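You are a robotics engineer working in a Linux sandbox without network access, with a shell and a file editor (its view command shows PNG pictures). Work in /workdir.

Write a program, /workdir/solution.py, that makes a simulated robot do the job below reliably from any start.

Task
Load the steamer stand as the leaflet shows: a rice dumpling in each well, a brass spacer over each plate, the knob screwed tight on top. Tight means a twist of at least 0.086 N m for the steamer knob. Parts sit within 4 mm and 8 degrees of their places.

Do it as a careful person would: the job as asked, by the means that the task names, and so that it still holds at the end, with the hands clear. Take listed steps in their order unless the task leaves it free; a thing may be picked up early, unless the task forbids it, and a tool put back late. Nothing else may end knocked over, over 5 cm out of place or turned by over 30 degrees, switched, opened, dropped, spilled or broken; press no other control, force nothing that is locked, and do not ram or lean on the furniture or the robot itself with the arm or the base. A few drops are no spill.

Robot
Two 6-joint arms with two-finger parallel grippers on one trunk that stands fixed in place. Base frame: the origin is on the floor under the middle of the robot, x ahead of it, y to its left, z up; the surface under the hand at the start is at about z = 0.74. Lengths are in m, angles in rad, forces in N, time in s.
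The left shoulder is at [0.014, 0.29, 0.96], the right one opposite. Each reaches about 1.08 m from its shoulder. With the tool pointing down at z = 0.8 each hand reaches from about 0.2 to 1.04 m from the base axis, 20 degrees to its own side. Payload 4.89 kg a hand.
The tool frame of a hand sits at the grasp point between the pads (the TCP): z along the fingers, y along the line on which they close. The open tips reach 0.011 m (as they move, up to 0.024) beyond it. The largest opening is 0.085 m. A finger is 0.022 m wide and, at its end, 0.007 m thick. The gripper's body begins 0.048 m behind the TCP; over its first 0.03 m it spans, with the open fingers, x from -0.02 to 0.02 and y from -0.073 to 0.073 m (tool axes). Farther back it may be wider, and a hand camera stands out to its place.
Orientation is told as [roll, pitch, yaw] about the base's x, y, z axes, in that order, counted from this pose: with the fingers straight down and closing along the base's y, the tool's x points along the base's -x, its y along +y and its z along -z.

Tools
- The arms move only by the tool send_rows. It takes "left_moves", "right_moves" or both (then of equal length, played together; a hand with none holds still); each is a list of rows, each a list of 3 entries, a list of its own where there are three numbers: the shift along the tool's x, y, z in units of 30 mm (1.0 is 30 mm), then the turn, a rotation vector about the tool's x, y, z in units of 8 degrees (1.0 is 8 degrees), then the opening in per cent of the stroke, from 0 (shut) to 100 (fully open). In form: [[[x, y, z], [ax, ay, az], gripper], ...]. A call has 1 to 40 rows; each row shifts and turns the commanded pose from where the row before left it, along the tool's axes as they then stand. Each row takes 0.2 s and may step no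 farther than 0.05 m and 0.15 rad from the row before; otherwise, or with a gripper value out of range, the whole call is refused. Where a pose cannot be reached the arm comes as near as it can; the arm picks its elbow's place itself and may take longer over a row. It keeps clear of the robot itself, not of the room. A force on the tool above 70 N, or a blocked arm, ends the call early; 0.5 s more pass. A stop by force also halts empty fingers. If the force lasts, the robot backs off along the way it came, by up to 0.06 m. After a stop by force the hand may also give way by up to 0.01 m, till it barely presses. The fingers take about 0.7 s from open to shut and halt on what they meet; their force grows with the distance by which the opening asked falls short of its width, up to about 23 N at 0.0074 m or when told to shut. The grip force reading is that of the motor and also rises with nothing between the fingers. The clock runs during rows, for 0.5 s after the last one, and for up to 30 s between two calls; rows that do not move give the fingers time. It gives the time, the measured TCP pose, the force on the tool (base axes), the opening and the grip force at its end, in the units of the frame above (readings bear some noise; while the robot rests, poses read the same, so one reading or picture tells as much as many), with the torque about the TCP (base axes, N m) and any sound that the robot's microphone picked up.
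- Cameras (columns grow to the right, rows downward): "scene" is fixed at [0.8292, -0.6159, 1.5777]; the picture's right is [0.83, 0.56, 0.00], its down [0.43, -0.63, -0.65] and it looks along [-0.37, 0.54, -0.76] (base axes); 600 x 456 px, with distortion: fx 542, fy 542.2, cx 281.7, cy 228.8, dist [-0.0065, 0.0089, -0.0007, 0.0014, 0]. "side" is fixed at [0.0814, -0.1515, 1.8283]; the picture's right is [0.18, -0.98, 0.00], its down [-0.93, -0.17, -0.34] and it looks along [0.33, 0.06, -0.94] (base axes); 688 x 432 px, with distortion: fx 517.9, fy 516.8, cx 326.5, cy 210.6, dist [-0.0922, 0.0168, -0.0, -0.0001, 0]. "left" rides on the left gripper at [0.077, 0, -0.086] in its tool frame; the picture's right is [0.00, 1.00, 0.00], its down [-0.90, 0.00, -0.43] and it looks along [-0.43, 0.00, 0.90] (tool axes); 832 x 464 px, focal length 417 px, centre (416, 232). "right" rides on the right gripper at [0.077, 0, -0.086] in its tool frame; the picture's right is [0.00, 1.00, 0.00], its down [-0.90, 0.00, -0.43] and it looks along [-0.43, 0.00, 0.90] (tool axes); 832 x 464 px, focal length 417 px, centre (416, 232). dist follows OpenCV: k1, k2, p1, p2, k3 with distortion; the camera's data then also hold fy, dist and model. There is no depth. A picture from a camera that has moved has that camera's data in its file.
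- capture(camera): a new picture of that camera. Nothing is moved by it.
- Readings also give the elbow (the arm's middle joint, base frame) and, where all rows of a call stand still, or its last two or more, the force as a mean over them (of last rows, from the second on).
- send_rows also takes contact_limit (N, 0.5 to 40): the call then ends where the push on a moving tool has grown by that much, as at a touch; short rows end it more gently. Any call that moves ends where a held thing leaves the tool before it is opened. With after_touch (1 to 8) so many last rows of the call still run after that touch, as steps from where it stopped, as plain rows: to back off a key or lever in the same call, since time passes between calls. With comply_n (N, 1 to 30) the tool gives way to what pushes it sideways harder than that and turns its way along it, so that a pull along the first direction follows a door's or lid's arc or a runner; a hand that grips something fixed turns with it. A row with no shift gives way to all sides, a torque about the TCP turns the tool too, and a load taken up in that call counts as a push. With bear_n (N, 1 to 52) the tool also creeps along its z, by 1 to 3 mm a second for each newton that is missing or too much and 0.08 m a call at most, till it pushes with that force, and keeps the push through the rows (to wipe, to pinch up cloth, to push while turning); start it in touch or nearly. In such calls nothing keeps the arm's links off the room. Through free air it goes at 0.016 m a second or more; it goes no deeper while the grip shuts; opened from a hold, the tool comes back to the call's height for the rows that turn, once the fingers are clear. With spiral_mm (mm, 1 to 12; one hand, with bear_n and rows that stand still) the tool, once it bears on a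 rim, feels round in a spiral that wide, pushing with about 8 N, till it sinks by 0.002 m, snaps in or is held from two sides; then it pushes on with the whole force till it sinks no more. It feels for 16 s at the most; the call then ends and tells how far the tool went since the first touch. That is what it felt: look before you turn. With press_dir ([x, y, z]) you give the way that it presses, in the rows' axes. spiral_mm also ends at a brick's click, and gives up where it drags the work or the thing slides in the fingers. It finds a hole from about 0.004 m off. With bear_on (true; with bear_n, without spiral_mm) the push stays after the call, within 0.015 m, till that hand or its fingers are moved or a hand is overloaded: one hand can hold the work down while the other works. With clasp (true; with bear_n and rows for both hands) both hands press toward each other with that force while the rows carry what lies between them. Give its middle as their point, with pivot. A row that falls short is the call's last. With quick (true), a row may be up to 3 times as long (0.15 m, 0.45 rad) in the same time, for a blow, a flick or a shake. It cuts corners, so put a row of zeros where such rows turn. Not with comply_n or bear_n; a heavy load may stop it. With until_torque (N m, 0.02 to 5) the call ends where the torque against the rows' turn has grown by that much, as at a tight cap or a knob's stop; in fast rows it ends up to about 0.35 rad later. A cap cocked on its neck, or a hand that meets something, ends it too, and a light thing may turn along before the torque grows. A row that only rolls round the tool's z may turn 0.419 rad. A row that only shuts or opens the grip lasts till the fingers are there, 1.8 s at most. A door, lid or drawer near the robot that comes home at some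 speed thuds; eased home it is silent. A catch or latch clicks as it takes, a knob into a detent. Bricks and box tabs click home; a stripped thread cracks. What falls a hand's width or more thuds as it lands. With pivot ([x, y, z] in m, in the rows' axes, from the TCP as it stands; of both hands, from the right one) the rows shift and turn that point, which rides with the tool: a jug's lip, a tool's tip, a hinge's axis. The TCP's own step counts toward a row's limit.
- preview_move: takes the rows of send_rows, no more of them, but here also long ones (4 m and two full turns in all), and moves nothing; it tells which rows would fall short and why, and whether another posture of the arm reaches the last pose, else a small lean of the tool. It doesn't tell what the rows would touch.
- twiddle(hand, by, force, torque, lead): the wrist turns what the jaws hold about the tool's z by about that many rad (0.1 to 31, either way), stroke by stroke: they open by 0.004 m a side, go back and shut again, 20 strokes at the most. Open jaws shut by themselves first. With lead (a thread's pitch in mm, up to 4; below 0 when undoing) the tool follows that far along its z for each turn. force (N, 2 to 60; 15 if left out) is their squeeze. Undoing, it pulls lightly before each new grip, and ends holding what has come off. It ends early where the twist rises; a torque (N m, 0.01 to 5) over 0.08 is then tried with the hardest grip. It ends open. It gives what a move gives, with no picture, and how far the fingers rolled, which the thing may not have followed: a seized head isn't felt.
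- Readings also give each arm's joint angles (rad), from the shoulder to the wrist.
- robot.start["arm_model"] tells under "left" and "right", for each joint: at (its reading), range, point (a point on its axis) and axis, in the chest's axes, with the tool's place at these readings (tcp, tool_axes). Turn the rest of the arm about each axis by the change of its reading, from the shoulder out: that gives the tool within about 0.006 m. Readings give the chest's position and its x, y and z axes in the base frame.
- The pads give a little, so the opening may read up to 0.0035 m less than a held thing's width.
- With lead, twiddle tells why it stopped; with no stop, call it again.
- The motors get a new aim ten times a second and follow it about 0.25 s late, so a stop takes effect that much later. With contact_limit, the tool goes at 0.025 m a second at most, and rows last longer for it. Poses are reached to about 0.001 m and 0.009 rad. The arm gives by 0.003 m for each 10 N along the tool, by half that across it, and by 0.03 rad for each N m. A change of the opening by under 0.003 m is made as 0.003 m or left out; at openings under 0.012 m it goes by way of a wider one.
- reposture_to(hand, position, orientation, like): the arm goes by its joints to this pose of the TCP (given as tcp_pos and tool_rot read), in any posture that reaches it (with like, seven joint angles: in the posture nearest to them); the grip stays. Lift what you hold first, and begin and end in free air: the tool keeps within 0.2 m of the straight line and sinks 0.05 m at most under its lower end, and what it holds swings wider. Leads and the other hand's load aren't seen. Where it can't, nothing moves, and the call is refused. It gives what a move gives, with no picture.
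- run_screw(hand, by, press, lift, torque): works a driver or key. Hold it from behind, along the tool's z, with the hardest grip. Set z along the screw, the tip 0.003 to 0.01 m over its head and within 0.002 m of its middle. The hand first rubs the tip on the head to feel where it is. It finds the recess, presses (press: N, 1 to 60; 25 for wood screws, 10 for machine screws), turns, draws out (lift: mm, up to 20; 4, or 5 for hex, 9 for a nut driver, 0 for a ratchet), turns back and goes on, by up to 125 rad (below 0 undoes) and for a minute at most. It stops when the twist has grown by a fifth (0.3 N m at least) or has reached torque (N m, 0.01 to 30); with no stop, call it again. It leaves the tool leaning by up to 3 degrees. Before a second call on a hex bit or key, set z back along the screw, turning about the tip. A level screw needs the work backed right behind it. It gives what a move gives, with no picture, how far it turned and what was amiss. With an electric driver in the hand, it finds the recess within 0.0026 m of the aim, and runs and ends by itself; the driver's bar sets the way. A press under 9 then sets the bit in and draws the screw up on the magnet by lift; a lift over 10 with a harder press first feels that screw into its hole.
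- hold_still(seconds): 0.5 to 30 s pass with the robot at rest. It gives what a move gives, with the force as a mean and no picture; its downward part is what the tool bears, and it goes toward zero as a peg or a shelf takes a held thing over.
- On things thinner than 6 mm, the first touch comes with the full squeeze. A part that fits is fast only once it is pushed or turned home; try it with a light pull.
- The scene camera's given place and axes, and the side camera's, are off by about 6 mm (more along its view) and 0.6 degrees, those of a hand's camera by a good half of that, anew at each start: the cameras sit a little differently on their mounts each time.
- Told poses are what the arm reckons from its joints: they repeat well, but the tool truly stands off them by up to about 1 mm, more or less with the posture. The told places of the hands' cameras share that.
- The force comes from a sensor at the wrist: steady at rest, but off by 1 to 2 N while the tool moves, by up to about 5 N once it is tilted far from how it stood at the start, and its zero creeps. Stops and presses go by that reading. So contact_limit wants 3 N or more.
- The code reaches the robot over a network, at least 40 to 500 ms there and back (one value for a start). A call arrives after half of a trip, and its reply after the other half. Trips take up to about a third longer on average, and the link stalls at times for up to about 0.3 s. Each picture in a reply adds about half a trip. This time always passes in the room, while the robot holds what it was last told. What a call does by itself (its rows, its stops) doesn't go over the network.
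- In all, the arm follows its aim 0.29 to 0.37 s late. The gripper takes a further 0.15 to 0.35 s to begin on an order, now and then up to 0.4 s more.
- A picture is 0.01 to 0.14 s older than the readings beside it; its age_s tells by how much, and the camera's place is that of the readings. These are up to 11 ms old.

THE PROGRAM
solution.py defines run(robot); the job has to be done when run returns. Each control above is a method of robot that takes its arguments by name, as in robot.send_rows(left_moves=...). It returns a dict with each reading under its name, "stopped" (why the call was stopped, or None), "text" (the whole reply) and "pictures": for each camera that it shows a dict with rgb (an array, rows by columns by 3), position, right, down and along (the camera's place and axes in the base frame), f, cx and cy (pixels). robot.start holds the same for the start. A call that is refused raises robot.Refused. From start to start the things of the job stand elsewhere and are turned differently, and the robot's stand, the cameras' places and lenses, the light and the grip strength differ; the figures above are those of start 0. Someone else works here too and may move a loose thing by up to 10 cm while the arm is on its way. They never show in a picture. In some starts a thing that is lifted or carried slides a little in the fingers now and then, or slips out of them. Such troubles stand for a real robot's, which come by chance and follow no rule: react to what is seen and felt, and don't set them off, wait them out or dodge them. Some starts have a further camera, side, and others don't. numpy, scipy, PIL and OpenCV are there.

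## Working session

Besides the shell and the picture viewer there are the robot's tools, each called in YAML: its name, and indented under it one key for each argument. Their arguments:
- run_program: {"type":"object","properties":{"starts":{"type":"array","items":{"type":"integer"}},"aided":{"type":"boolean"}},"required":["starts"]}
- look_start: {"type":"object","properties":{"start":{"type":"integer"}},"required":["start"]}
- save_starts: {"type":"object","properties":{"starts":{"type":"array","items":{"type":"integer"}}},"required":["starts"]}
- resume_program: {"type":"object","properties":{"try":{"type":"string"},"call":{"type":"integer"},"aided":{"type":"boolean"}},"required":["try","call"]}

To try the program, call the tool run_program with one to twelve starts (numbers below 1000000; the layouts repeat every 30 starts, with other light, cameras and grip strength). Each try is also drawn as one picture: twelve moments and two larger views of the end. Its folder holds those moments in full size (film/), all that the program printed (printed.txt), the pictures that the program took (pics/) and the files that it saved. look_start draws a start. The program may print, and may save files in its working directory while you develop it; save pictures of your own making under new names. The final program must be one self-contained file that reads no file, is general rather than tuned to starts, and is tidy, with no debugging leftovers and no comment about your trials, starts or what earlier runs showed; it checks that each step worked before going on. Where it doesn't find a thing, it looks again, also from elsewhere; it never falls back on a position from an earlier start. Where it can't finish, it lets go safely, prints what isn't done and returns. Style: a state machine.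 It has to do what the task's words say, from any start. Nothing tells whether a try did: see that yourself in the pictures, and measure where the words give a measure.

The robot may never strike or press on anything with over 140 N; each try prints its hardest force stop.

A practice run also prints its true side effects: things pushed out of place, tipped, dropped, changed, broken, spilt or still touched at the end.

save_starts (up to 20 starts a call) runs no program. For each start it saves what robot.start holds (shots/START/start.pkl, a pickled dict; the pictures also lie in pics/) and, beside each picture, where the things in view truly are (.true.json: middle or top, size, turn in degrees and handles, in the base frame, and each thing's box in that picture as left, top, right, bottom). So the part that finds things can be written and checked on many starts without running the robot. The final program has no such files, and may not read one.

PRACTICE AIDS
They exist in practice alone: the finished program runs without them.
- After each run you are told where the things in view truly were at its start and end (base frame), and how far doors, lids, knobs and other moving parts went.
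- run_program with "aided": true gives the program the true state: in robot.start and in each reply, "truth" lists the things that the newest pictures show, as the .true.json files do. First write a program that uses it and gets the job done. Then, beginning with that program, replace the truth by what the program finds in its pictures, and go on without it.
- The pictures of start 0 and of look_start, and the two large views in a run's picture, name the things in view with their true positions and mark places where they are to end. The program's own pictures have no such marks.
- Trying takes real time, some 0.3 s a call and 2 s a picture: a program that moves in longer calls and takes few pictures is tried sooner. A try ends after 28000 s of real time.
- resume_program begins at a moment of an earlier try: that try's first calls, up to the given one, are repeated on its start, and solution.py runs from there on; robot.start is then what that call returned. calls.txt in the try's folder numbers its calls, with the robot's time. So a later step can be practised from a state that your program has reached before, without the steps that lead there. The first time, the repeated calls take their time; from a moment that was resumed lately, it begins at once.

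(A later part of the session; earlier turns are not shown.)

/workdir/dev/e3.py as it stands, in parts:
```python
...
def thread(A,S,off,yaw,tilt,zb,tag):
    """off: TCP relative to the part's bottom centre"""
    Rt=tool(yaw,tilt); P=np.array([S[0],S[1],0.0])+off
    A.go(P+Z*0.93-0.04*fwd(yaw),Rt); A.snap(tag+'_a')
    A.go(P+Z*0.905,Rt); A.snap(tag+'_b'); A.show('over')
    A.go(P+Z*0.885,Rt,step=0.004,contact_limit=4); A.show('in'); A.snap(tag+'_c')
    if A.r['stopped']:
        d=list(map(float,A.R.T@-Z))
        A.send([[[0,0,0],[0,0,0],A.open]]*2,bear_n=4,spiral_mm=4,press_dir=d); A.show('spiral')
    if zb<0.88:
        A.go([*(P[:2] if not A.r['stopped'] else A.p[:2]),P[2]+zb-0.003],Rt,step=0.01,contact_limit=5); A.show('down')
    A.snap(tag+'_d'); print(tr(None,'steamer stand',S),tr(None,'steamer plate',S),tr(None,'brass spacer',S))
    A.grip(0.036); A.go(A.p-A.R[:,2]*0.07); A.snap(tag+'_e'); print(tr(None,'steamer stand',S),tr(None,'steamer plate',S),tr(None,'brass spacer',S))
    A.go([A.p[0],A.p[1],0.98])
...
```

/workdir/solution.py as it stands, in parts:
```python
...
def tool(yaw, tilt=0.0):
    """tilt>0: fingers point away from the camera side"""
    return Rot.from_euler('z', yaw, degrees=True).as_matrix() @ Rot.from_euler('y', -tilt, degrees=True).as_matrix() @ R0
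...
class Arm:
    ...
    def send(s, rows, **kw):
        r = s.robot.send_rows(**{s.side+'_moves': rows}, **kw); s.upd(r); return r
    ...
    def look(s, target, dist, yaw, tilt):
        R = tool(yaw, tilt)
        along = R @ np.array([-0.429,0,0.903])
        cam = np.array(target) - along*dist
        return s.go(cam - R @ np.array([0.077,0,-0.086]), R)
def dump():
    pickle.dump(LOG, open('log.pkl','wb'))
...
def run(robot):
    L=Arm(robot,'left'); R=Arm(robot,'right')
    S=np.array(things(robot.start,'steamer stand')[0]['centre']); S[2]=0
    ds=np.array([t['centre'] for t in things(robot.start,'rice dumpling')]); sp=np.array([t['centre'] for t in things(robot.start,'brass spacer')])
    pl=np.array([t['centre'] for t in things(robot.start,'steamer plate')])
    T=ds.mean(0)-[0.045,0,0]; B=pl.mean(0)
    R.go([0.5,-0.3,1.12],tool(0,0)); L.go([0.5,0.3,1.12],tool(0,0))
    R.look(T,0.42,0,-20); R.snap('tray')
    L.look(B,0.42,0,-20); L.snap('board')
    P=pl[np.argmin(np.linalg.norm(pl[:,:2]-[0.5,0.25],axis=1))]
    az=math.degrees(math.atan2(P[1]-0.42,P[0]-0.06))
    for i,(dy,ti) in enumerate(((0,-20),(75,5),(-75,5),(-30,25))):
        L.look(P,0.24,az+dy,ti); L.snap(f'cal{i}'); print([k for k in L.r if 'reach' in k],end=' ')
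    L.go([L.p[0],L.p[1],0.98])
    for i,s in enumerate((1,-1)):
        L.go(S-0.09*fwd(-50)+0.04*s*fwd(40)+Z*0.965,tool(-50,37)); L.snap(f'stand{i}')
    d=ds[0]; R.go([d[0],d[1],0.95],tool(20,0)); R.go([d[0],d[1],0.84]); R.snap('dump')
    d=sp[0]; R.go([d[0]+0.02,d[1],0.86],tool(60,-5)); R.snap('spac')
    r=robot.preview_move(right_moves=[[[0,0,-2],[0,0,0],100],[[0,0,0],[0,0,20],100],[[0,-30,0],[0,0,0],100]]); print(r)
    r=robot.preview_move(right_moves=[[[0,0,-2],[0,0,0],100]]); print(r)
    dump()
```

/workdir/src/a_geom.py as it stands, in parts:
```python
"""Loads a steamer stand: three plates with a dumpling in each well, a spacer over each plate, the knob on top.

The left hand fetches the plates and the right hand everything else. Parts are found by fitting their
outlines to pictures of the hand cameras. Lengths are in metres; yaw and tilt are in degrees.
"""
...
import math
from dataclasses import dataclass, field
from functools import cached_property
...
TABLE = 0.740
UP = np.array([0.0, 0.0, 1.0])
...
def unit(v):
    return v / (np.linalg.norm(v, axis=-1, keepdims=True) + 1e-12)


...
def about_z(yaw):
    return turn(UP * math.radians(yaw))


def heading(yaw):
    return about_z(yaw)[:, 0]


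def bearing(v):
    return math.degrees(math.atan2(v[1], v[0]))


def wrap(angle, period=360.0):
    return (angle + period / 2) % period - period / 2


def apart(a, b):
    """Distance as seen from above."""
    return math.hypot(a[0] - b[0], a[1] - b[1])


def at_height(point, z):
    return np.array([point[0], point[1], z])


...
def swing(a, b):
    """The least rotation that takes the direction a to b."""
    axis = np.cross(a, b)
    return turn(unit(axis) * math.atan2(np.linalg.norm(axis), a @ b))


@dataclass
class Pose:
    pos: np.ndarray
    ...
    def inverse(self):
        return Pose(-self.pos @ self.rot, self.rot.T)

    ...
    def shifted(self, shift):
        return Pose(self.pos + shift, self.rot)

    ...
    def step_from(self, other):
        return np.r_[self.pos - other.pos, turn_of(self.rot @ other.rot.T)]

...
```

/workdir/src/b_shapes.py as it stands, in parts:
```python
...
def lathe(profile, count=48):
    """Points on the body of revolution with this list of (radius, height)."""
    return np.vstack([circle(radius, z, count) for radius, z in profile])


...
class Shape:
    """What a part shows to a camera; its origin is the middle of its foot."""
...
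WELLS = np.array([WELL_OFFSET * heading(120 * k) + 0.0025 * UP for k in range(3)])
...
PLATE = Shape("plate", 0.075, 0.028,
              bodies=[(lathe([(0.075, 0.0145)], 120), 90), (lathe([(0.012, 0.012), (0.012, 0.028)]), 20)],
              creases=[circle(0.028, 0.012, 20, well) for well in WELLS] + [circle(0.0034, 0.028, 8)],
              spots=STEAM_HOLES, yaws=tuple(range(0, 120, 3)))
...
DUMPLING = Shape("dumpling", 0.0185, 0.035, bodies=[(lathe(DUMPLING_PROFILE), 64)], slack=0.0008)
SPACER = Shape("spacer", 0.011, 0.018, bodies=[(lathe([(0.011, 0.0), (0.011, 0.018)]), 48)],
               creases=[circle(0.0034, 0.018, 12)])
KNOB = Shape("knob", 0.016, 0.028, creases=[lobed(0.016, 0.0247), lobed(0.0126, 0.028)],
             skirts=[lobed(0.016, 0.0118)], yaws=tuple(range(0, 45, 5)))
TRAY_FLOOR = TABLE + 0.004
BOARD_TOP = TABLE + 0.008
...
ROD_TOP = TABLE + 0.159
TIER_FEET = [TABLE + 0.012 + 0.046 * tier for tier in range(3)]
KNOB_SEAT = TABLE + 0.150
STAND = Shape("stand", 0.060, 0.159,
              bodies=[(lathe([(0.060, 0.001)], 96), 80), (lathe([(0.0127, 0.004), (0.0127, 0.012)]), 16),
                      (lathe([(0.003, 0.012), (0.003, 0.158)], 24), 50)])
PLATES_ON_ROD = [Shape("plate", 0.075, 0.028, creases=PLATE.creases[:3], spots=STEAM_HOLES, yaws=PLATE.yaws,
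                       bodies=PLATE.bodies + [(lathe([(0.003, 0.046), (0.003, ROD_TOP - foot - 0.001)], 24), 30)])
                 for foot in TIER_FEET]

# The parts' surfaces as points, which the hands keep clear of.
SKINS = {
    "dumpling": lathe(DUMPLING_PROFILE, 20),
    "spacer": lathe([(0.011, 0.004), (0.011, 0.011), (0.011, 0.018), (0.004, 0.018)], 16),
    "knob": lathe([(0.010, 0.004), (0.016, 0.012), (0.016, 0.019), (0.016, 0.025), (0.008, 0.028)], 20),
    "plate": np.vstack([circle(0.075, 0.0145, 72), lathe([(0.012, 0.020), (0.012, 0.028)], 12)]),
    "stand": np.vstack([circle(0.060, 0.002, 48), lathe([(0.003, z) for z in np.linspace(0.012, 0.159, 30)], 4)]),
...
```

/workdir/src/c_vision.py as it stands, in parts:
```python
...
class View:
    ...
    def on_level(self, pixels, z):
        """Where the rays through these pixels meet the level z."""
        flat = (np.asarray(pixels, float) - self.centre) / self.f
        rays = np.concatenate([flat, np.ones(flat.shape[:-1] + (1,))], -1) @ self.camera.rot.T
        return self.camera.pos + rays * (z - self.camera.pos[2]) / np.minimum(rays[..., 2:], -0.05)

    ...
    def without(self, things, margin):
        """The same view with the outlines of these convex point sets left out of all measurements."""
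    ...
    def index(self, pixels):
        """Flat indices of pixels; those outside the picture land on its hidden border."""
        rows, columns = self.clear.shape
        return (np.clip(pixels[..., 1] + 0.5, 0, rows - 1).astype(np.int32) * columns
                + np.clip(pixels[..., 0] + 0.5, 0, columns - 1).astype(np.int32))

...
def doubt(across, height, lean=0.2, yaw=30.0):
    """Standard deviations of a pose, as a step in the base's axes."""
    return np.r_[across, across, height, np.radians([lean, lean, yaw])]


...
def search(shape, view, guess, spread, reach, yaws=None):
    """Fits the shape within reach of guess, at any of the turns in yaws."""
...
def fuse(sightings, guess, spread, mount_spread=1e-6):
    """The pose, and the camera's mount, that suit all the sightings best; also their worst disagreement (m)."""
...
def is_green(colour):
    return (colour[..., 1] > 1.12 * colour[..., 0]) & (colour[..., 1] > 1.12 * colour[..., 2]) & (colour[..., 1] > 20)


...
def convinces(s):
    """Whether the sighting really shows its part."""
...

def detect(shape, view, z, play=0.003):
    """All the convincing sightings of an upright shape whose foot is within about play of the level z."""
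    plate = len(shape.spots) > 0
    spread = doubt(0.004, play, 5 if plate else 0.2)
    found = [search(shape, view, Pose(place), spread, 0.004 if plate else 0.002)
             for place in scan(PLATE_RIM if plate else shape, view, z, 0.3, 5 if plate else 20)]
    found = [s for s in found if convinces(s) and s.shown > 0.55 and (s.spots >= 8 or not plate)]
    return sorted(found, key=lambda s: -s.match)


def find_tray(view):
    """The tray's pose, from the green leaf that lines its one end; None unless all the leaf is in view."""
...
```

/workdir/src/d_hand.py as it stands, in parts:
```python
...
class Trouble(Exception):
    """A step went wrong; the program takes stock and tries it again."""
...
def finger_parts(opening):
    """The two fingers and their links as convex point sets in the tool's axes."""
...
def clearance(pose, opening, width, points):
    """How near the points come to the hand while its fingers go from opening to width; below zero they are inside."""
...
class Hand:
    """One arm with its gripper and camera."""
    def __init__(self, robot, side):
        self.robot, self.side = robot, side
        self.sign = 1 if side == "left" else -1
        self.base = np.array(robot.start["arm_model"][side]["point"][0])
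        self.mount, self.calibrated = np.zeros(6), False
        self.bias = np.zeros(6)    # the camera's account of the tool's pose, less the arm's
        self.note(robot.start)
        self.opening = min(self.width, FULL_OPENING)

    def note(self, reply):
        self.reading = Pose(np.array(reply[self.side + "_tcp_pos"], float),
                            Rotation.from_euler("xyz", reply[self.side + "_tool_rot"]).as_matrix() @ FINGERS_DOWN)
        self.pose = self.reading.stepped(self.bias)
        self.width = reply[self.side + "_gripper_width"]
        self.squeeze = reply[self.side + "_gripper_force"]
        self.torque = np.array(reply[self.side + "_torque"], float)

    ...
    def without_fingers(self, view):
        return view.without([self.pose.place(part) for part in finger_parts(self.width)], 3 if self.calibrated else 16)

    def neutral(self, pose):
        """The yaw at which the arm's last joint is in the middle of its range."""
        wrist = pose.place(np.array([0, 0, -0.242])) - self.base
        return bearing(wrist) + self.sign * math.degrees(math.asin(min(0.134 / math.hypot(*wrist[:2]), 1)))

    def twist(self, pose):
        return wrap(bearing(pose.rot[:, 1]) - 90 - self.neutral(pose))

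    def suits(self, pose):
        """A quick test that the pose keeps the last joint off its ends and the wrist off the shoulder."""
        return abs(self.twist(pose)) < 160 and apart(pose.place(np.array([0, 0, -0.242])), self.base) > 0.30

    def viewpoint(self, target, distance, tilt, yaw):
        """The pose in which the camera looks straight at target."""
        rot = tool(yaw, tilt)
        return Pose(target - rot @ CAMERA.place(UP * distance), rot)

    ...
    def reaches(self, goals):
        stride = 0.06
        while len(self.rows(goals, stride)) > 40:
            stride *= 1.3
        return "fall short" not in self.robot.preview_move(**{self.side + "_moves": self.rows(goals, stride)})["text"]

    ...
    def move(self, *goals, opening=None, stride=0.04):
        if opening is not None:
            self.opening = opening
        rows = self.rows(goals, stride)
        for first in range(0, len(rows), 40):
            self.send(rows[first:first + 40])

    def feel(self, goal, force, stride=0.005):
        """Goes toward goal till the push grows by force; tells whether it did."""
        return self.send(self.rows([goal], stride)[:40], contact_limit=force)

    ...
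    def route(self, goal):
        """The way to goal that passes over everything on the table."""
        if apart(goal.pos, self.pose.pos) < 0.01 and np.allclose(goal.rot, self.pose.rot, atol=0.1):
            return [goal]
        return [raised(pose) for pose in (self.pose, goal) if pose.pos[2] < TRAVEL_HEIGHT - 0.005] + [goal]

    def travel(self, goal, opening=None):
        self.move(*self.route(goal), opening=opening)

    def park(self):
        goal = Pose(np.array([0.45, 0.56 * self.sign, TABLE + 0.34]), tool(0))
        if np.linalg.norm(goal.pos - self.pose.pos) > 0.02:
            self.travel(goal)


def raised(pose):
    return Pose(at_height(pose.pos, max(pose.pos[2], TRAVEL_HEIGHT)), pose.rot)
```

```bash
cd /workdir; cat > src/e_job.py <<'E'
# ---------------------------------------------------------------- the job

TWIST = 0.12          # N m, a safe way above the 0.086 that counts as tight
FIRST_WELL = 75       # bearing of a well of the lowest plate; each further plate is turned by 60 degrees
TRIES_PER_STEP = 8


@dataclass
class Grip:
    """How a kind of part is held. Those that go on the rod are held aslant, which keeps the hand off the rod."""
    side: str
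    tilt: float
    back: float       # the TCP stands this far behind the part's axis
    rises: tuple      # and at one of these heights over its foot, the best first
    open_to: float
    shut_to: float
    let_go: float
    widths: tuple     # the range of openings that means it is held


GRIPS = {
    "plate": Grip("left", 37, 0.005, (0.039,), 0.042, 0.0, 0.036, (0.019, 0.028)),
    "dumpling": Grip("right", 0, 0.0, (0.031, 0.034), 0.048, 0.032, 0.044, (0.0322, 0.040)),
    "spacer": Grip("right", 35, 0.005, (0.028, 0.031), 0.036, 0.0, 0.034, (0.017, 0.026)),
    "knob": Grip("right", 0, 0.0, (0.037, 0.040), 0.046, 0.0, 0.044, (0.025, 0.035)),
}
LOW_DUMPLING_GRIP = replace(GRIPS["dumpling"], tilt=13, back=0.0045, rises=(0.032, 0.035))
STEPS = [(shape, tier) for tier in range(3) for shape in (PLATE, DUMPLING, SPACER)] + [(KNOB, 2)]
ROBOT_FRONT = np.array([[0.16, y, TABLE + z] for y in np.arange(-0.6, 0.6, 0.02) for z in (0.04, 0.07)])


class Defeat(Exception):
    """The job cannot be finished."""


class Loader:
    """The state machine. Each state is a method that returns the next state."""

    def __init__(self, robot):
        self.robot = robot
        self.hands = {side: Hand(robot, side) for side in ("left", "right")}
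        self.step = 0
        self.tries = 0
        self.plates = 0            # plates on the rod
        self.top = None            # pose of the top plate, or of the bare stand
        self.dumplings = {}        # sightings of the dumplings in the top plate's wells
        self.leaflet = None        # points of the space that is kept free behind the stand
        self.tray = None
        self.area = {}             # where each hand last found loose parts
        self.things = []           # sightings of the loose parts
        self.choices = []          # those among them that may be taken next
        self.misses = []           # places where a pick came to nothing
        self.part = None           # the sighting of the part that is being fetched
        self.grasp = None          # the hand's pose for taking it
        self.held = None           # its pose in the tool's axes, while it is held
        self.well = None           # the well that it is meant for
        self.seat_yaw = None       # its turn in its place, counted from the top plate's

    def run(self):
        state = self.find_stand
        try:
            while state:
                try:
                    state = state()
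                except (Trouble, self.robot.Refused) as trouble:
                    print(f"{self.label}: {trouble}")
                    self.tries += 1
                    if self.tries > TRIES_PER_STEP:
                        raise Defeat("too many tries") from trouble
                    state = self.recover
        except Defeat as defeat:
            self.give_up(defeat)

    # ------------------------------------------------------------ what the present step is about

    @property
    def shape(self):
        return STEPS[self.step][0]

    @property
    def tier(self):
        return STEPS[self.step][1]

    @property
    def label(self):
        return "knob" if self.shape is KNOB else f"{self.shape.name} of tier {self.tier + 1}"

    @property
    def grip(self):
        return LOW_DUMPLING_GRIP if (self.shape, self.tier) == (DUMPLING, 0) else GRIPS[self.shape.name]

    @property
    def hand(self):
        return self.hands[self.grip.side]

    def other(self, hand):
        return self.hands["right" if hand.side == "left" else "left"]

    def seat(self, yaw=None, well=None):
        """The pose in which the part belongs."""
        rot = about_z(self.top.yaw + (self.seat_yaw if yaw is None else yaw))
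        if self.shape is DUMPLING:
            return Pose(self.top.place(WELLS[self.well if well is None else well]), rot)
        top_foot = TIER_FEET[self.plates - 1] if self.plates else TABLE
        foot = {"plate": TIER_FEET[self.tier], "spacer": top_foot + PLATE.height, "knob": KNOB_SEAT}[self.shape.name]
        return Pose(self.top.pos + UP * (foot - top_foot), rot)

    # ------------------------------------------------------------ seeing

    def lookouts(self, hand, first):
        """Points of the table to look at, beginning with first."""
        grid = [np.array([x, y * hand.sign, TABLE]) for x in (0.38, 0.60, 0.82) for y in (0.46, 0.22, -0.02, -0.22)]
        return [at_height(first, TABLE)] + sorted(grid, key=lambda point: apart(point, first))

    def overview(self, hand, point, distance=0.42):
        """A view from above, with the other hand out of the way."""
        self.other(hand).park()
        goal = hand.viewpoint(point, distance, -20, 0)
        hand.travel(goal, opening=FULL_OPENING if self.held is None or hand is not self.hand else None)
        return hand.look()

    def top_shape(self, plates=None):
        plates = self.plates if plates is None else plates
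        return (PLATES_ON_ROD[plates - 1], TIER_FEET[plates - 1]) if plates else (STAND, TABLE)

    def sight_top(self, hand, view):
        """The top of the stack where it is thought to be, or None."""
        shape, _ = self.top_shape()
        spread = doubt(0.004, 0.001 if hand.calibrated else 0.006, 0.5)
        sighting = search(shape, view, self.top, spread, 0.012, (-6, -3, 0, 3, 6) if self.plates else None)
        return sighting if convinces(sighting) else None

    def note_top(self, hand, sightings):
        """Takes the stack's pose from the last sighting and from those that agree with it."""
        last = sightings[-1]
        sightings = [s for s in sightings if np.linalg.norm(s.pose.pos - last.pose.pos) < 0.003]
        guess = Pose(at_height(last.pose.pos, self.top_shape()[1]), about_z(last.pose.yaw))
        self.top = fuse(sightings, guess, doubt(0.01, 0.0008 if hand.calibrated else 0.006, 0.3))[0]

    def seek_stack(self, hand, first):
        """Looks over the table till the stack is found."""
        shape, foot = self.top_shape()
        for point in self.lookouts(hand, first):
            for found in detect(shape, self.overview(hand, point), foot, 0.006)[:4]:
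                self.top = found.pose
                view = self.overview(hand, at_height(self.top.pos, foot) - [0.05, 0, 0], 0.34)
                sighting = self.sight_top(hand, view)
                if sighting and shows_rod(view, sighting.pose.pos, foot):
                    self.note_top(hand, [sighting])
                    return view
        raise Defeat("the stand is not to be seen")

    def view_stack(self, hand):
        """Measures the stack from right above and returns that view."""
        yaw = hand.neutral(hand.pose) + np.clip(hand.twist(hand.pose), -90, 90)
        hand.travel(hand.viewpoint(self.top.pos, max(0.24, ROD_TOP + 0.18 - self.top.pos[2]), -18, yaw), FULL_OPENING)
        view = hand.look()
        sighting = self.sight_top(hand, view)
        if not sighting:
            return self.seek_stack(hand, self.top.pos)
        self.note_top(hand, [sighting])
        return view

    def calibrate(self, hand, shape, pose):
        """Finds how the camera really sits on the hand, from four views of a plate."""
        sightings = []
        middle = hand.neutral(Pose(pose.pos, tool(0)))
        for yaw, tilt, distance in ((0, -20, 0.30), (65, 5, 0.32), (-15, 20, 0.36), (-65, 5, 0.32)):
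            goal = raised(hand.viewpoint(pose.pos + 0.012 * UP, distance, tilt, middle + yaw))
            if hand.suits(goal) and hand.reaches(hand.route(goal)):
                hand.travel(goal, FULL_OPENING)
                sightings.append(search(shape, hand.look(), pose, doubt(0.01, 0.006, 3), 0.016, (-3, 0, 3)))
                if sightings[-1].spots < 10:
                    raise Trouble("the plate is no longer where it was")
        guess = Pose(pose.pos, swing(pose.rot[:, 2], UP) @ pose.rot) if pose.lean < 3 else pose
        spread = doubt(0.01, 0.01, 0.3 if pose.lean < 3 else 5)
        _, mount, worst = fuse(sightings, guess, spread, np.repeat([0.004, 0.008], 3))
        if len(sightings) < 3 or worst > 0.001:
            raise Trouble("the views of the plate do not agree")
        hand.mount, hand.calibrated = mount, True

    def stack_body(self):
        return lathe([(0.078, TABLE), (0.078, self.top_shape()[1] + 0.03 * bool(self.plates))], 24) + at_height(self.top.pos, 0)

    def loose_parts(self, hand, view):
        """The parts that this hand has to do with, wherever they stand on the table."""
        if hand.side == "left":
            found = detect(PLATE, view, BOARD_TOP - 0.002, 0.006)
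            return [s for s in found if apart(s.pose.pos, self.top.pos) > 0.07]
        view = view.without([self.stack_body()], 2)
        things = []
        found = [s for shape in (DUMPLING, SPACER, KNOB) for s in detect(shape, view, TRAY_FLOOR - 0.001)]
        for s in sorted(found, key=lambda s: -s.match - (s.shape is SPACER)):
            if all(apart(s.pose.pos, t.pose.pos) > 0.6 * (s.shape.radius + t.shape.radius) for t in things):
                things.append(s)
        return things

    def sight_held(self, view):
        """Measures how the part sits in the fingers, where it may have slid or swung."""
        hand, shape = self.hand, self.shape
        guess = hand.pose @ self.held
        line = np.arange(-12, 13) * 0.0007
        shifts = np.dstack(np.meshgrid(line, 0.0, line)).reshape(-1, 3)
        shifts = np.vstack([shifts + (0, side, 0) for side in (-0.0007, 0, 0.0007)]) @ hand.pose.rot.T
        yaws = {"plate": range(-12, 13, 3), "knob": KNOB.yaws}.get(shape.name, (0,))
        tries = [Pose(guess.pos, guess.rot @ about_z(yaw)) for yaw in yaws]
        lean = 1 if shape is DUMPLING else 3
        sighting = best_fit(shape, view, tries, shifts, doubt(0.002, 0.002, lean))
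        if sighting.match < 0.4:
            raise Trouble("the part is not seen in the fingers")
        guess = Pose(guess.pos, guess.rot @ about_z(wrap(sighting.pose.yaw - guess.yaw)))
        self.held = hand.pose.inverse() @ fuse([sighting], guess, doubt(0.0008, 0.002, lean))[0]

    def without_held(self, view):
        skin = (self.hand.pose @ self.held).place(SKINS[self.shape.name])
        return self.hand.without_fingers(view).without([skin], 8)

    def read_wells(self, view):
        """Notes the dumplings in the top plate's wells."""
        self.dumplings = {}
        for well, place in enumerate(self.top.place(WELLS)):
            sighting = search(DUMPLING, view, Pose(place), doubt(0.004, 0.001), 0.009)
            if convinces(sighting):
                self.dumplings[well] = sighting

    def badly_seated(self):
        return [s for well, s in self.dumplings.items() if apart(s.pose.pos, self.top.place(WELLS[well])) > 0.0025]

    # ------------------------------------------------------------ planning

    def obstacles(self, but=None):
        things = [s for s in self.things + list(self.dumplings.values()) if s is not but]
        points = [s.pose.place(SKINS[s.shape.name]) for s in things] + [ROBOT_FRONT]
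        points.append(SKINS["stand"] + at_height(self.top.pos, TABLE))
        if self.plates:
            points.append(self.top.place(SKINS["plate"]))
        if self.tray:
            points.append(self.tray.place(SKINS["tray"]))
        return np.vstack(points)

    def awkwardness(self, pose, opening, obstacles):
        """The cost of coming straight down to this pose: little room for the hand, or a twisted wrist."""
        if not self.hand.suits(pose):
            return math.inf
        width = self.grip.widths[1] - 0.004
        gap = min(clearance(pose.shifted(UP * h), opening, width, obstacles) for h in (0, 0.025, 0.06, 0.11))
        behind = clearance(pose, opening, width, self.leaflet)
        return (max(0.0, 0.006 - gap) / 0.003) ** 2 + (0.03 - behind) / 0.02 + (self.hand.twist(pose) / 110) ** 2

    def grasp_pose(self, part, yaw, rise):
        """The hand's pose for taking a part that stands in the given pose."""
        lean = swing(UP, part.rot[:, 2]) if part.lean > 3 else np.eye(3)
        return Pose(part.pos + lean @ (UP * rise - self.grip.back * heading(yaw)), lean @ tool(yaw, self.grip.tilt))

    def hold(self, grasp, part):
        """The part's pose in the tool's axes; a round part counts as facing the way of the hand."""
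        if self.shape is PLATE:
            return grasp.inverse() @ part
        yaw = bearing(grasp.rot[:, 1]) - 90
        return grasp.inverse() @ Pose(part.pos, (swing(UP, part.rot[:, 2]) if part.lean > 3 else np.eye(3)) @ about_z(yaw))

    def berths(self, held):
        """The ways of setting the held part in its place, as (cost, well, yaw), the best first."""
        if self.shape is PLATE:
            first = 60 if self.plates else FIRST_WELL - self.top.yaw
            ways = [(None, first + 120 * k) for k in range(3)]
        elif self.shape is DUMPLING:
            ways = [(well, 120 * well + side + aside) for well in range(3) if well not in self.dumplings
                    for side in ((180, 0) if self.tier else (180,)) for aside in (-20, -10, 0, 10, 20)]
        else:
            ways = [(None, yaw) for yaw in range(0, 360, 10)]
        obstacles = self.obstacles()
        obstacles = obstacles[np.linalg.norm(obstacles[:, :2] - self.top.pos[:2], axis=1) < 0.25]
        costs = [self.awkwardness(self.seat(yaw, well) @ held.inverse(), self.grip.let_go, obstacles) for well, yaw in ways]
        return sorted([(cost, *way) for cost, way in zip(costs, ways) if cost < math.inf], key=lambda way: way[0])

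    def over_seat(self, foot, held, yaw=None, well=None):
        """The hand's pose with the part's foot at this height right over its place."""
        seat = self.seat(yaw, well)
        return Pose(at_height(seat.pos, foot), seat.rot) @ held.inverse()

    def hovers(self, held, yaw=None, well=None):
        """The poses from which the stack is measured with the part in the hand, seen past that part."""
        over = self.over_seat(ROD_TOP + 0.026, held, yaw, well)
        if self.grip.tilt < 20:
            return [over]
        camera = over.place(CAMERA.pos)
        behind = unit(at_height(camera - self.top.pos, 0))
        back = 0.8 * (camera[2] - self.top.pos[2] - 0.01) - apart(camera, self.top.pos)
        last = over.shifted(behind * (back + (0.02 if self.shape is SPACER else 0)))
        axis, aside = Pose(self.top.pos), -30 if self.hand.twist(last) > 0 else 30
        return [axis @ Pose(np.zeros(3), about_z(aside)) @ axis.inverse() @ last, last]

    def way_out(self, grasp, hover):
        """Up clear of the neighbours, then rising toward the stand."""
        clear = grasp.shifted(UP * 0.04)
        toward = at_height(self.top.pos - grasp.pos, 0)
        high = at_height(grasp.pos + unit(toward) * max(0.0, np.linalg.norm(toward) - 0.21), max(hover.pos[2], clear.pos[2]))
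        return [clear, Pose(high, grasp.rot), hover]

    # ------------------------------------------------------------ the states

    def find_stand(self):
        left = self.hands["left"]
        self.seek_stack(left, np.array([0.52, 0.15, TABLE]))
        self.leaflet = at_height(self.top.pos, TABLE) + np.array(
            [[0.16 + 0.35 * z, y, z] for y in np.arange(-0.26, 0.26, 0.02) for z in np.arange(0.02, 0.28, 0.02)])
        self.area = {side: self.top.pos + (-0.02, 0.27 * hand.sign, 0) for side, hand in self.hands.items()}
        return self.find_part

    def find_part(self):
        hand = self.hand
        if not hand.calibrated and self.plates:
            self.other(hand).park()
            self.view_stack(hand)
            self.calibrate(hand, self.top_shape()[0], self.top)
        for point in self.lookouts(hand, self.area[hand.side]):
            view = self.overview(hand, point)
            if hand.side == "right":
                view = self.survey_tray(hand, view, point)
            self.things = self.loose_parts(hand, view)
            self.choices = [s for s in self.things if s.shape is self.shape and self.misses_at(s) < 3]
            if self.choices and not hand.calibrated:
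                best = min(self.choices, key=lambda s: apart(s.pose.pos, (0.6, 0.3)) + self.misses_at(s))
                self.misses.append(best.pose.pos)
                self.area[hand.side] = np.mean([s.pose.pos for s in self.things], 0)
                self.calibrate(hand, PLATE, best.pose)
                self.misses.pop()
                return self.find_part
            if self.choices:
                return self.plan
        raise Defeat(f"no {self.shape.name} is to be seen")

    def survey_tray(self, hand, view, point):
        """Notes the tray's pose; the first time, it looks again to get the whole tray into the picture."""
        tray = find_tray(view)
        green = np.argwhere(is_green(view.smooth) & (view.clear > 0))[:, ::-1]
        if self.tray is None and len(green) > 2000:
            middle = tray.pos if tray else np.median(view.on_level(green, TABLE), 0)
            if tray is None or apart(middle - (0.05, 0, 0), point) > 0.03:
                view = self.overview(hand, middle - (0.05, 0, 0))
                tray = find_tray(view)
        if tray:
            self.tray, self.area["right"] = tray, tray.place(np.array([-0.05, 0, 0]))
        return view

    def misses_at(self, sighting):
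        return sum(apart(sighting.pose.pos, place) < 0.008 for place in self.misses)

    def plan(self):
        """Chooses the part, the grasp and the way of setting it down, all within the arm's reach."""
        hand, options = self.hand, []
        for part in self.choices:
            obstacles = self.obstacles(but=part)
            obstacles = obstacles[np.linalg.norm(obstacles[:, :2] - part.pose.pos[:2], axis=1) < 0.25]
            for yaw in range(-180, 180, 10):
                for rank, rise in enumerate(self.grip.rises):
                    grasp = self.grasp_pose(part.pose, yaw, rise)
                    cost = self.awkwardness(grasp, self.grip.open_to, obstacles)
                    if cost < math.inf and self.shape is PLATE:
                        cost += min([way[0] for way in self.berths(self.hold(grasp, part.pose))], default=math.inf)
                    options.append((cost + 0.6 * rank + 4 * (1 - part.match) + 2 * self.misses_at(part), part, grasp))
        options = sorted([option for option in options if option[0] < math.inf], key=lambda option: option[0])
        for _, part, grasp in options[:24]:
            held = self.hold(grasp, part.pose)
            if not hand.reaches(hand.route(grasp)):
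                continue
            for _, well, yaw in self.berths(held)[:3]:
                hovers = self.hovers(held, yaw, well)
                seated = self.seat(yaw, well) @ held.inverse()
                if hand.reaches(hand.route(grasp) + self.way_out(grasp, hovers[0]) + hovers[1:] + [raised(seated), seated]):
                    self.part, self.grasp, self.well, self.seat_yaw = part, grasp, well, yaw
                    return self.pick
        self.misses += [part.pose.pos for part in self.choices]
        raise Trouble("no grasp is within reach")

    def pick(self):
        hand, grip, first = self.hand, self.grip, self.part
        hand.travel(self.grasp.shifted(UP * 0.045), grip.open_to)
        lean = 3 if self.shape is PLATE else 0.2
        close = search(self.shape, hand.look(), first.pose, doubt(0.003, 0.002, lean), 0.008,
                       (-3, 0, 3) if self.shape is PLATE else None)
        self.misses.append(first.pose.pos)
        if not convinces(close) or apart(close.pose.pos, first.pose.pos) > 0.006:
            raise Trouble("the part is not where it was")
        part = fuse([first, close], first.pose, doubt(0.01, 0.003, lean))[0]
        grasp = self.grasp.shifted(part.pos - first.pose.pos)
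        hand.move(grasp.shifted(UP * 0.028))
        if hand.feel(grasp, 3.5) and hand.pose.pos[2] > grasp.pos[2] + 0.003:
            raise Trouble("the fingers met something on the way down")
        hand.grip(grip.shut_to)
        self.held = self.hold(hand.pose, part)
        self.held.pos[1] = 0.0
        self.feel_held()
        self.misses.pop()
        self.dumplings = {well: s for well, s in self.dumplings.items() if s is not first}
        return self.carry

    def feel_held(self):
        low, high = self.grip.widths
        if not low <= self.hand.width <= high:
            raise Trouble("the fingers do not hold the part")

    def carry(self):
        clear, *rest = self.way_out(self.hand.pose, self.hovers(self.held)[0])
        self.hand.move(clear, stride=0.015)
        self.feel_held()
        self.hand.move(*rest, stride=0.03)
        return self.aim

    def aim(self):
        """Measures the held part and the stack from just above the rod."""
        hand, sightings = self.hand, []
        for hover in self.hovers(self.held):
            if np.abs(hover.step_from(hand.pose)).max() > 0.012:
                hand.move(*hand.route(hover), stride=0.03)
            self.feel_held()
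            view = hand.look(hide_fingers=False)
            self.sight_held(view)
            sightings.append(self.sight_top(hand, self.without_held(view)))
        if not sightings[-1]:
            return self.follow_stand
        self.note_top(hand, [s for s in sightings if s])
        return {"dumpling": self.set_dumpling, "knob": self.screw_knob}.get(self.shape.name, self.thread)

    def follow_stand(self):
        """The stand is not where it was: the free hand finds it again."""
        print(f"{self.label}: the stand is not where it was")
        self.tries += 1
        if self.tries > TRIES_PER_STEP:
            raise Defeat("the stand cannot be measured")
        scout = self.other(self.hand)
        view = self.seek_stack(scout, self.top.pos)
        if self.plates:
            self.read_wells(view)
        scout.park()
        for _, well, yaw in self.berths(self.held):
            seated = self.seat(yaw, well) @ self.held.inverse()
            if self.hand.reaches(self.hovers(self.held, yaw, well) + [raised(seated), seated]):
                self.well, self.seat_yaw = well, yaw
                return self.aim
        raise Defeat("the stand is out of reach")

    def foot(self):
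        return (self.hand.pose @ self.held).pos[2]

    def lowered(self, foot):
        return self.hand.pose.shifted(UP * (foot - self.foot()))

    def feel_for_rod(self):
        down = (-UP @ self.hand.pose.rot).tolist()
        self.hand.send([[[0, 0, 0], [0, 0, 0], self.hand.percent]] * 2, bear_n=4, spiral_mm=4, press_dir=down)

    def come_over_rod(self):
        self.hand.move(self.over_seat(ROD_TOP + 0.014, self.held), stride=0.02)
        self.hand.move(self.over_seat(ROD_TOP + 0.005, self.held), stride=0.005)

    def thread(self):
        """Slides a plate or a spacer down the rod."""
        hand, seat = self.hand, self.seat().pos[2]
        self.come_over_rod()
        if hand.feel(self.over_seat(max(ROD_TOP - 0.012, seat + 0.005), self.held), 4, 0.004):
            self.feel_for_rod()
            if self.foot() > ROD_TOP - 0.006:
                raise Trouble("the hole did not find the rod")
        for force in (5, 9):
            if self.foot() > seat + 0.003 or force == 5:
                hand.feel(self.lowered(seat - 0.003), force)
        if self.foot() > seat + 0.006:
            raise Trouble("the part does not go down to its place")
        self.let_go(-0.07 * hand.pose.rot[:, 2])
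        return self.check

    def set_dumpling(self):
        hand = self.hand
        hand.move(self.over_seat(self.seat().pos[2] + 0.04, self.held), stride=0.03)
        self.feel_held()
        view = hand.look(hide_fingers=False)
        self.sight_held(view)
        sighting = self.sight_top(hand, self.without_held(view))
        if not sighting:
            raise Trouble("the plate is not seen under the dumpling")
        self.note_top(hand, [sighting])
        goal = self.seat() @ self.held.inverse()
        lowest = min(goal.place(part)[:, 2].min() for part in finger_parts(self.grip.shut_to))
        goal = goal.shifted(UP * max(0.0, self.top.pos[2] + 0.0135 - lowest))
        hand.move(goal.shifted(UP * 0.012), stride=0.01)
        if hand.feel(goal, 3, 0.004) and hand.pose.pos[2] > goal.pos[2] + 0.005:
            raise Trouble("the dumpling met something over its well")
        self.let_go(0.04 * UP)
        return self.check

    def screw_knob(self):
        hand = self.hand
        self.come_over_rod()
        if not hand.feel(self.over_seat(ROD_TOP - 0.008, self.held), 4, 0.003):
            raise Trouble("the knob missed the rod")
        if self.foot() > ROD_TOP - 0.001:
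            self.feel_for_rod()
        return self.tighten

    def tighten(self):
        hand = self.hand
        for _ in range(7):
            reply = self.robot.twiddle(hand=hand.side, by=10, force=15, torque=TWIST, lead=1.0)
            hand.note(reply)
            hand.opening = hand.width
            if reply["stopped"]:
                break
        self.tight = "torque asked for" in (reply["stopped"] or "")
        self.let_go(0.04 * UP)
        return self.check

    def let_go(self, retreat):
        self.held = None
        self.hand.grip(max(self.grip.let_go, self.hand.width + 0.004))
        self.hand.move(self.hand.pose.shifted(retreat), stride=0.02)

    def check(self):
        """Looks whether the step is done, and goes on or tries it again."""
        hand = self.hand
        if self.shape is DUMPLING:
            self.read_wells(self.view_stack(hand))
            self.choices = self.badly_seated()
            if self.choices:
                print(f"{self.label}: it is off the middle of its well")
                self.tries += 1
                if self.tries < 4:
                    return self.plan
            done = len(self.dumplings) == 3
        else:
            done = self.sits(hand.look()) or self.sits(self.side_view(hand))
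        if not done:
            return self.find_part
        print(f"{self.label}: done")
        if self.step + 1 == len(STEPS):
            return self.finish
        self.step, self.tries, self.misses = self.step + 1, 0, []
        return self.find_part

    def side_view(self, hand):
        pose = Pose(self.top.pos, tool(0))
        hand.travel(raised(hand.viewpoint(self.seat(0).pos, 0.26, 15, hand.neutral(pose))), FULL_OPENING)
        return hand.look()

    def sits(self, view):
        """Whether the view shows the plate, spacer or knob in its place. A plate becomes the stack's new top."""
        if self.shape is PLATE:
            seat = self.seat(60 if self.plates else FIRST_WELL - self.top.yaw)
            sighting = search(PLATES_ON_ROD[self.tier], view, seat, doubt(0.004, 0.002, 1), 0.008, range(-60, 60, 3))
            if not convinces(sighting) or abs(sighting.pose.pos[2] - seat.pos[2]) > 0.003:
                return False
            self.plates, self.dumplings = self.tier + 1, {}
            self.note_top(self.hand, [sighting])
            return True
        below = self.sight_top(self.hand, view)
        if not below:
            return False
        self.note_top(self.hand, [below])
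        seat = self.seat(0)
        sighting = best_fit(self.shape, view, [Pose(seat.pos, about_z(yaw)) for yaw in self.shape.yaws],
                            np.outer(np.arange(-3, 11) * 0.001, UP), doubt(0.0005, 0.003))
        return convinces(sighting) and np.linalg.norm(sighting.pose.pos - seat.pos) < 0.003

    def recover(self):
        """Backs off. With the part still in the fingers it aims again; else it looks how things stand."""
        hand = self.hand
        low, high = self.grip.widths
        if self.held is not None and low <= hand.width <= high:
            hand.move(raised(hand.pose), stride=0.02)
            return self.aim
        dropped, self.held = self.held is not None, None
        if hand.opening < self.grip.open_to:
            hand.grip(self.grip.open_to)
        hand.move(raised(hand.pose), stride=0.02)
        if self.leaflet is None:
            return self.find_stand
        return self.check if dropped else self.find_part

    def finish(self):
        for hand in self.hands.values():
            hand.park()
        print("The steamer stand is loaded and the knob is tight.")

    def give_up(self, reason):
        print(f"Stopped at the {self.label}: {reason}.")


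def run(robot):
    Loader(robot).run()
E
python3 - <<'E'
p='/workdir/src/a_geom.py'; s=open(p).read(); open(p,'w').write(s.replace('import dataclass, field','import dataclass, field, replace'))
p='/workdir/src/b_shapes.py'; s=open(p).read(); s=s.replace("@dataclass\nclass Shape","@dataclass(eq=False)\nclass Shape")
s=s.replace('''
# The parts' surfaces''','''ROD_END = Shape("rod", 0.003, 0.0, bodies=[(lathe([(0.003, -0.025), (0.003, -0.001)], 24), 24)], slack=0.0012)

# The parts' surfaces''')
open(p,'w').write(s)
p='/workdir/src/c_vision.py'; s=open(p).read(); s=s.replace("@dataclass\nclass Sighting","@dataclass(eq=False)\nclass Sighting")
s=s.replace('''def detect(''','''def shows_rod(view, pos, foot):
    """Whether the rod rises from a stand or plate that stands on the level foot at pos."""
    end = Pose(pos + UP * (ROD_TOP - foot))
    return search(ROD_END, view, end, doubt(0.002, 0.002), 0.003).match > 0.55


def detect(''')
s=s.replace('''    found = [s for s in found if convinces(s) and s.shown > 0.55 and (s.spots >= 8 or not plate)]''','''    found = [s for s in found if convinces(s) and s.shown > 0.55 and (s.spots >= 6 or not plate)]''')
open(p,'w').write(s)
E
cat > dev/debug.py <<'E'


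# ======== dev only ========
import pickle, time, json, traceback
np.set_printoptions(precision=1, suppress=True, linewidth=200)
_LOG = open('log.txt', 'w'); _ST = {'n': 0, 'truth': [], 't': 0, 'pics': []}
def log(*a): print(*a, file=_LOG, flush=True)
class _Robot:
    def __init__(s, r): s._r = r; s.start = r.start; s.Refused = r.Refused
    def __getattr__(s, name):
        f = getattr(s._r, name)
        def call(**kw):
            r = f(**kw); _ST['n'] += 1
            if r.get('truth'): _ST['truth'] = r['truth']
            _ST['t'] = r.get('time_s', _ST['t'])
            if name == 'preview_move':
                if 'fall short' in r['text']: log('    preview:', r['text'][:150])
            elif name != 'capture':
                sd = 'left' if 'left_moves' in kw or kw.get('hand') == 'left' else 'right'
                extra = {k: v for k, v in r.items() if not k.startswith(('left_', 'right_', 'chest')) and k not in ('text', 'pictures', 'truth', 'time_s') and v is not None}
                opts = {k: v for k, v in kw.items() if not k.endswith('_moves') and k != 'press_dir'}
                log(f"    #{_ST['n']} t={_ST['t']} {sd[0]} p={r[sd+'_tcp_pos']} w={r[sd+'_gripper_width']} g={r[sd+'_gripper_force']} F={r[sd+'_force']}", opts or '', extra or '')
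            return r
        return call
def _near(shape, pose):
    name = {'plate': 'steamer plate', 'dumpling': 'rice dumpling', 'spacer': 'brass spacer', 'stand': 'steamer stand'}.get(shape.name, 'knob')
    c = pose.place(UP * shape.height / 2)
    T = [t for t in _ST['truth'] if name in t['name']]
    if not T: return ''
    t = min(T, key=lambda t: np.linalg.norm(t['centre'] - c))
    return f"err={(c - t['centre']) * 1000} tilt={t['tilt']}" + (f" dyaw={wrap(pose.yaw - t['yaw'] - 90, 120):.1f}" if shape.name == 'plate' else '')
def _desc(s): return f"{s.shape.name} m={s.match:.2f} sh={s.shown:.2f} sp={s.spots} p={s.pose.pos*1000} lean={s.pose.lean:.1f} {_near(s.shape, s.pose)}"
_look0 = Hand.look
def _look(self, *a, **k):
    v = _look0(self, *a, **k); v.tag = _ST['n']
    log(f"    #{_ST['n']} look {self.side} yaw={bearing(self.pose.rot[:,1])-90:.0f}")
    _ST['pics'].append(dict(n=_ST['n'], side=self.side, mount=self.mount, width=self.width, cal=self.calibrated, fits=[], state=_ST.get('state')))
    return v
Hand.look = _look
_best0, _detect0 = best_fit, detect
def best_fit(shape, view, *a, **k):
    s = _best0(shape, view, *a, **k)
    if not _ST.get('quiet'):
        log('      fit', _desc(s), 'OK' if convinces(s) else 'no'); _rec(s)
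    return s
def _rec(s):
    key = [k for k, v in globals().items() if v is s.shape] or [f'PLATES_ON_ROD[{PLATES_ON_ROD.index(s.shape)}]']
    _ST['pics'][-1]['fits'].append((key[0], s.pose.pos, s.pose.rot, s.match))
def detect(shape, view, *a, **k):
    _ST['quiet'] = True; F = _detect0(shape, view, *a, **k); _ST['quiet'] = False
    log('      detect', shape.name, ' '.join(f'{s.match:.2f}@{s.pose.pos[0]:.3f},{s.pose.pos[1]:.3f}' for s in F))
    for s in F: _rec(s)
    return F
def _wrap_state(name):
    f = getattr(Loader, name)
    def g(self, *a, **k):
        _ST['state'] = f'{name} {self.label}'; log(f"{name} [{self.label}] t={_ST['t']} call={_ST['n']} cpu={time.process_time():.0f}")
        try: r = f(self, *a, **k)
        except Exception as e: log('  !!', type(e).__name__, e); raise
        if name == 'plan' and self.grasp is not None: log(f"      grasp p={self.grasp.pos*1000} yaw={bearing(self.grasp.rot[:,1])-90:.0f} twist={self.hand.twist(self.grasp):.0f} well={self.well} seat_yaw={wrap(self.top.yaw+self.seat_yaw):.0f} gap={1000*clearance(self.grasp,self.grip.open_to,self.grip.widths[1]-.004,self.obstacles(self.part)):.1f}")
        if name == 'calibrate': log('      mount', a[0].mount * 1000)
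        if name == 'check' and self.dumplings: log('      wells', {w: (s.pose.pos - self.top.place(WELLS[w])) * 1000 for w, s in self.dumplings.items()})
        return r
    g.__name__ = name; setattr(Loader, name, g)
for _n in _STATES: _wrap_state(_n) if hasattr(Loader, _n) else None
_held0, _top0 = Loader.sight_held, Loader.note_top
def _held(self, view):
    before = self.held; _held0(self, view); d = (self.hand.pose @ self.held).step_from(self.hand.pose @ before)
    log(f"      held {self.held.pos*1000} moved {d[:3]*1000} {np.degrees(d[3:])} {_near(self.shape, self.hand.pose @ self.held)}")
def _top(self, hand, S):
    _top0(self, hand, S); log(f"      top {self.top.pos*1000} yaw={self.top.yaw:.1f} {_near(self.top_shape()[0], self.top)}")
Loader.sight_held, Loader.note_top = _held, _top
def run(robot):
    L = Loader(_Robot(robot))
    try: L.run()
    except Exception: log(traceback.format_exc()); print(traceback.format_exc()[-900:])
    finally: pickle.dump(_ST['pics'], open('fits.pkl', 'wb'))
E
cat > dev/build.sh <<'E'
#!/bin/bash
cd /workdir; cat src/*.py > solution.py
if [ "$1" != clean ]; then
echo "_STATES='find_stand find_part plan pick carry aim follow_stand thread set_dumpling screw_knob tighten check recover finish calibrate seek_stack set_upright turn_plate find_fallen'.split()" >> solution.py
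cat dev/debug.py >> solution.py; [ -n "$1" ] && echo "$1" >> solution.py; fi
python3 -c "import ast;ast.parse(open('/workdir/solution.py').read())" && wc -l solution.py
E
chmod +x dev/build.sh; dev/build.sh "STEPS[:]=STEPS[:3]"; python3 -c "
import solution"; rm -f log.txt; grep -n "Refused" -r runs/003_start0/solution.py | head -2
```

```text
1397 solution.py
```

run_program:
  starts: [0,23]
  aided: true

```text
start 0: the program ran to its end; ended at 302 s after 185 calls; force stops 0; side effects: none; picture: runs/010_start0/film.png
truly, at the start (base frame, m): steamer stand middle [0.45, 0.025, 0.819], turned -78.0 degrees; steamer plate middle [0.38, 0.379, 0.762], turned -93.0 degrees; rice dumpling middle [0.393, -0.126, 0.761], turned -34.0 degrees; rice dumpling middle [0.423, -0.21, 0.761], turned 42.0 degrees; rice dumpling middle [0.42, -0.297, 0.761], turned 164.0 degrees; brass spacer middle [0.319, -0.126, 0.753], turned 49.0 degrees; steamer plate middle [0.372, 0.209, 0.762], turned -73.0 degrees; rice dumpling middle [0.476, -0.134, 0.761], turned 70.0 degrees; rice dumpling middle [0.513, -0.228, 0.761], turned -139.0 degrees; rice dumpling middle [0.489, -0.297, 0.761], turned 164.0 degrees; brass spacer middle [0.336, -0.209, 0.753], turned -153.0 degrees; steamer plate middle [0.538, 0.287, 0.762], turned -53.0 degrees; rice dumpling middle [0.558, -0.153, 0.761], turned 90.0 degrees; rice dumpling middle [0.581, -0.257, 0.761], turned -99.0 degrees; rice dumpling middle [0.557, -0.32, 0.761], turned 120.0 degrees; brass spacer middle [0.342, -0.249, 0.753], turned 90.0 degrees
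truly, at the end (base frame, m): steamer stand middle [0.447, 0.024, 0.819], turned -78.0 degrees; steamer plate middle [0.38, 0.379, 0.762], turned -93.0 degrees; rice dumpling middle [0.393, -0.126, 0.761], turned -34.0 degrees; rice dumpling middle [0.496, -0.18, 0.761], turned 44.0 degrees; rice dumpling middle [0.42, -0.297, 0.761], turned 164.0 degrees; brass spacer middle [0.319, -0.126, 0.753], turned 49.0 degrees; steamer plate middle [0.372, 0.209, 0.762], turned -73.0 degrees; rice dumpling middle [0.475, -0.007, 0.772], turned 106.0 degrees; rice dumpling middle [0.404, 0.013, 0.772], turned -100.0 degrees; rice dumpling middle [0.489, -0.297, 0.761], turned 165.0 degrees; brass spacer middle [0.447, 0.024, 0.789], turned -66.0 degrees; steamer plate middle [0.447, 0.023, 0.766], turned -135.0 degrees; rice dumpling middle [0.458, 0.065, 0.773], turned -4.0 degrees; rice dumpling middle [0.581, -0.257, 0.761], turned -99.0 degrees; rice dumpling middle [0.557, -0.32, 0.761], turned 120.0 degrees; brass spacer middle [0.342, -0.249, 0.753], turned 90.0 degrees
plate of tier 1: done
dumpling of tier 1: the part is not where it was
dumpling of tier 1: stopped in row 3 (right hand): the held thing left the tool; the commanded pose is now the measured one
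dumpling of tier 1: stopped in row 1 (right hand): the held thing left the tool; the commanded pose is now the measured one
dumpling of tier 1: stopped in row 1 (right hand): the held thing left the tool; the commanded pose is now the measured one
dumpling of tier 1: the part is not where it was
dumpling of tier 1: done
spacer of tier 1: done
The steamer stand is loaded and the knob is tight.

start 23: the program ran to its end; ended at 292 s after 191 calls; force stops 0; side effects: none; picture: runs/010_start23/film.png
truly, at the start (base frame, m): steamer stand middle [0.498, 0.0, 0.819], turned -92.0 degrees; steamer plate middle [0.37, 0.376, 0.762], turned -90.0 degrees; rice dumpling middle [0.309, -0.137, 0.761], turned -106.0 degrees; rice dumpling middle [0.412, -0.222, 0.761], turned 128.0 degrees; rice dumpling middle [0.412, -0.294, 0.761], turned 165.0 degrees; brass spacer middle [0.359, -0.136, 0.753], turned 36.0 degrees; steamer plate middle [0.37, 0.206, 0.762], turned -70.0 degrees; rice dumpling middle [0.472, -0.133, 0.761], turned -30.0 degrees; rice dumpling middle [0.481, -0.221, 0.761], turned 128.0 degrees; rice dumpling middle [0.515, -0.286, 0.761], turned 105.0 degrees; brass spacer middle [0.357, -0.206, 0.753], turned -177.0 degrees; steamer plate middle [0.532, 0.291, 0.762], turned -50.0 degrees; rice dumpling middle [0.574, -0.151, 0.761], turned -135.0 degrees; rice dumpling middle [0.55, -0.22, 0.761], turned 128.0 degrees; rice dumpling middle [0.576, -0.32, 0.761], turned -32.0 degrees; brass spacer middle [0.317, -0.213, 0.753], turned -38.0 degrees
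truly, at the end (base frame, m): steamer stand middle [0.498, 0.001, 0.819], turned -92.0 degrees; steamer plate middle [0.37, 0.376, 0.762], turned -90.0 degrees; rice dumpling middle [0.309, -0.137, 0.761], turned -106.0 degrees; rice dumpling middle [0.411, -0.221, 0.761], turned 128.0 degrees; rice dumpling middle [0.412, -0.293, 0.761], turned 165.0 degrees; brass spacer middle [0.359, -0.136, 0.753], turned 36.0 degrees; steamer plate middle [0.37, 0.206, 0.762], turned -70.0 degrees; rice dumpling middle [0.472, -0.133, 0.761], turned -30.0 degrees; rice dumpling middle [0.457, -0.009, 0.772], turned 166.0 degrees; rice dumpling middle [0.471, -0.299, 0.761], turned 105.0 degrees; brass spacer middle [0.498, 0.001, 0.789], turned -88.0 degrees; steamer plate middle [0.498, 0.001, 0.766], turned -135.0 degrees; rice dumpling middle [0.509, 0.042, 0.772], turned 115.0 degrees; rice dumpling middle [0.527, -0.029, 0.772], turned -89.0 degrees; rice dumpling middle [0.576, -0.32, 0.761], turned -32.0 degrees; brass spacer middle [0.317, -0.213, 0.753], turned -38.0 degrees
plate of tier 1: the stand is not where it was
plate of tier 1: done
dumpling of tier 1: the fingers do not hold the part
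dumpling of tier 1: the part is not where it was
dumpling of tier 1: stopped in row 1 (right hand): the held thing left the tool; the commanded pose is now the measured one
dumpling of tier 1: the fingers do not hold the part
dumpling of tier 1: done
spacer of tier 1: done
The steamer stand is loaded and the knob is tight.
```

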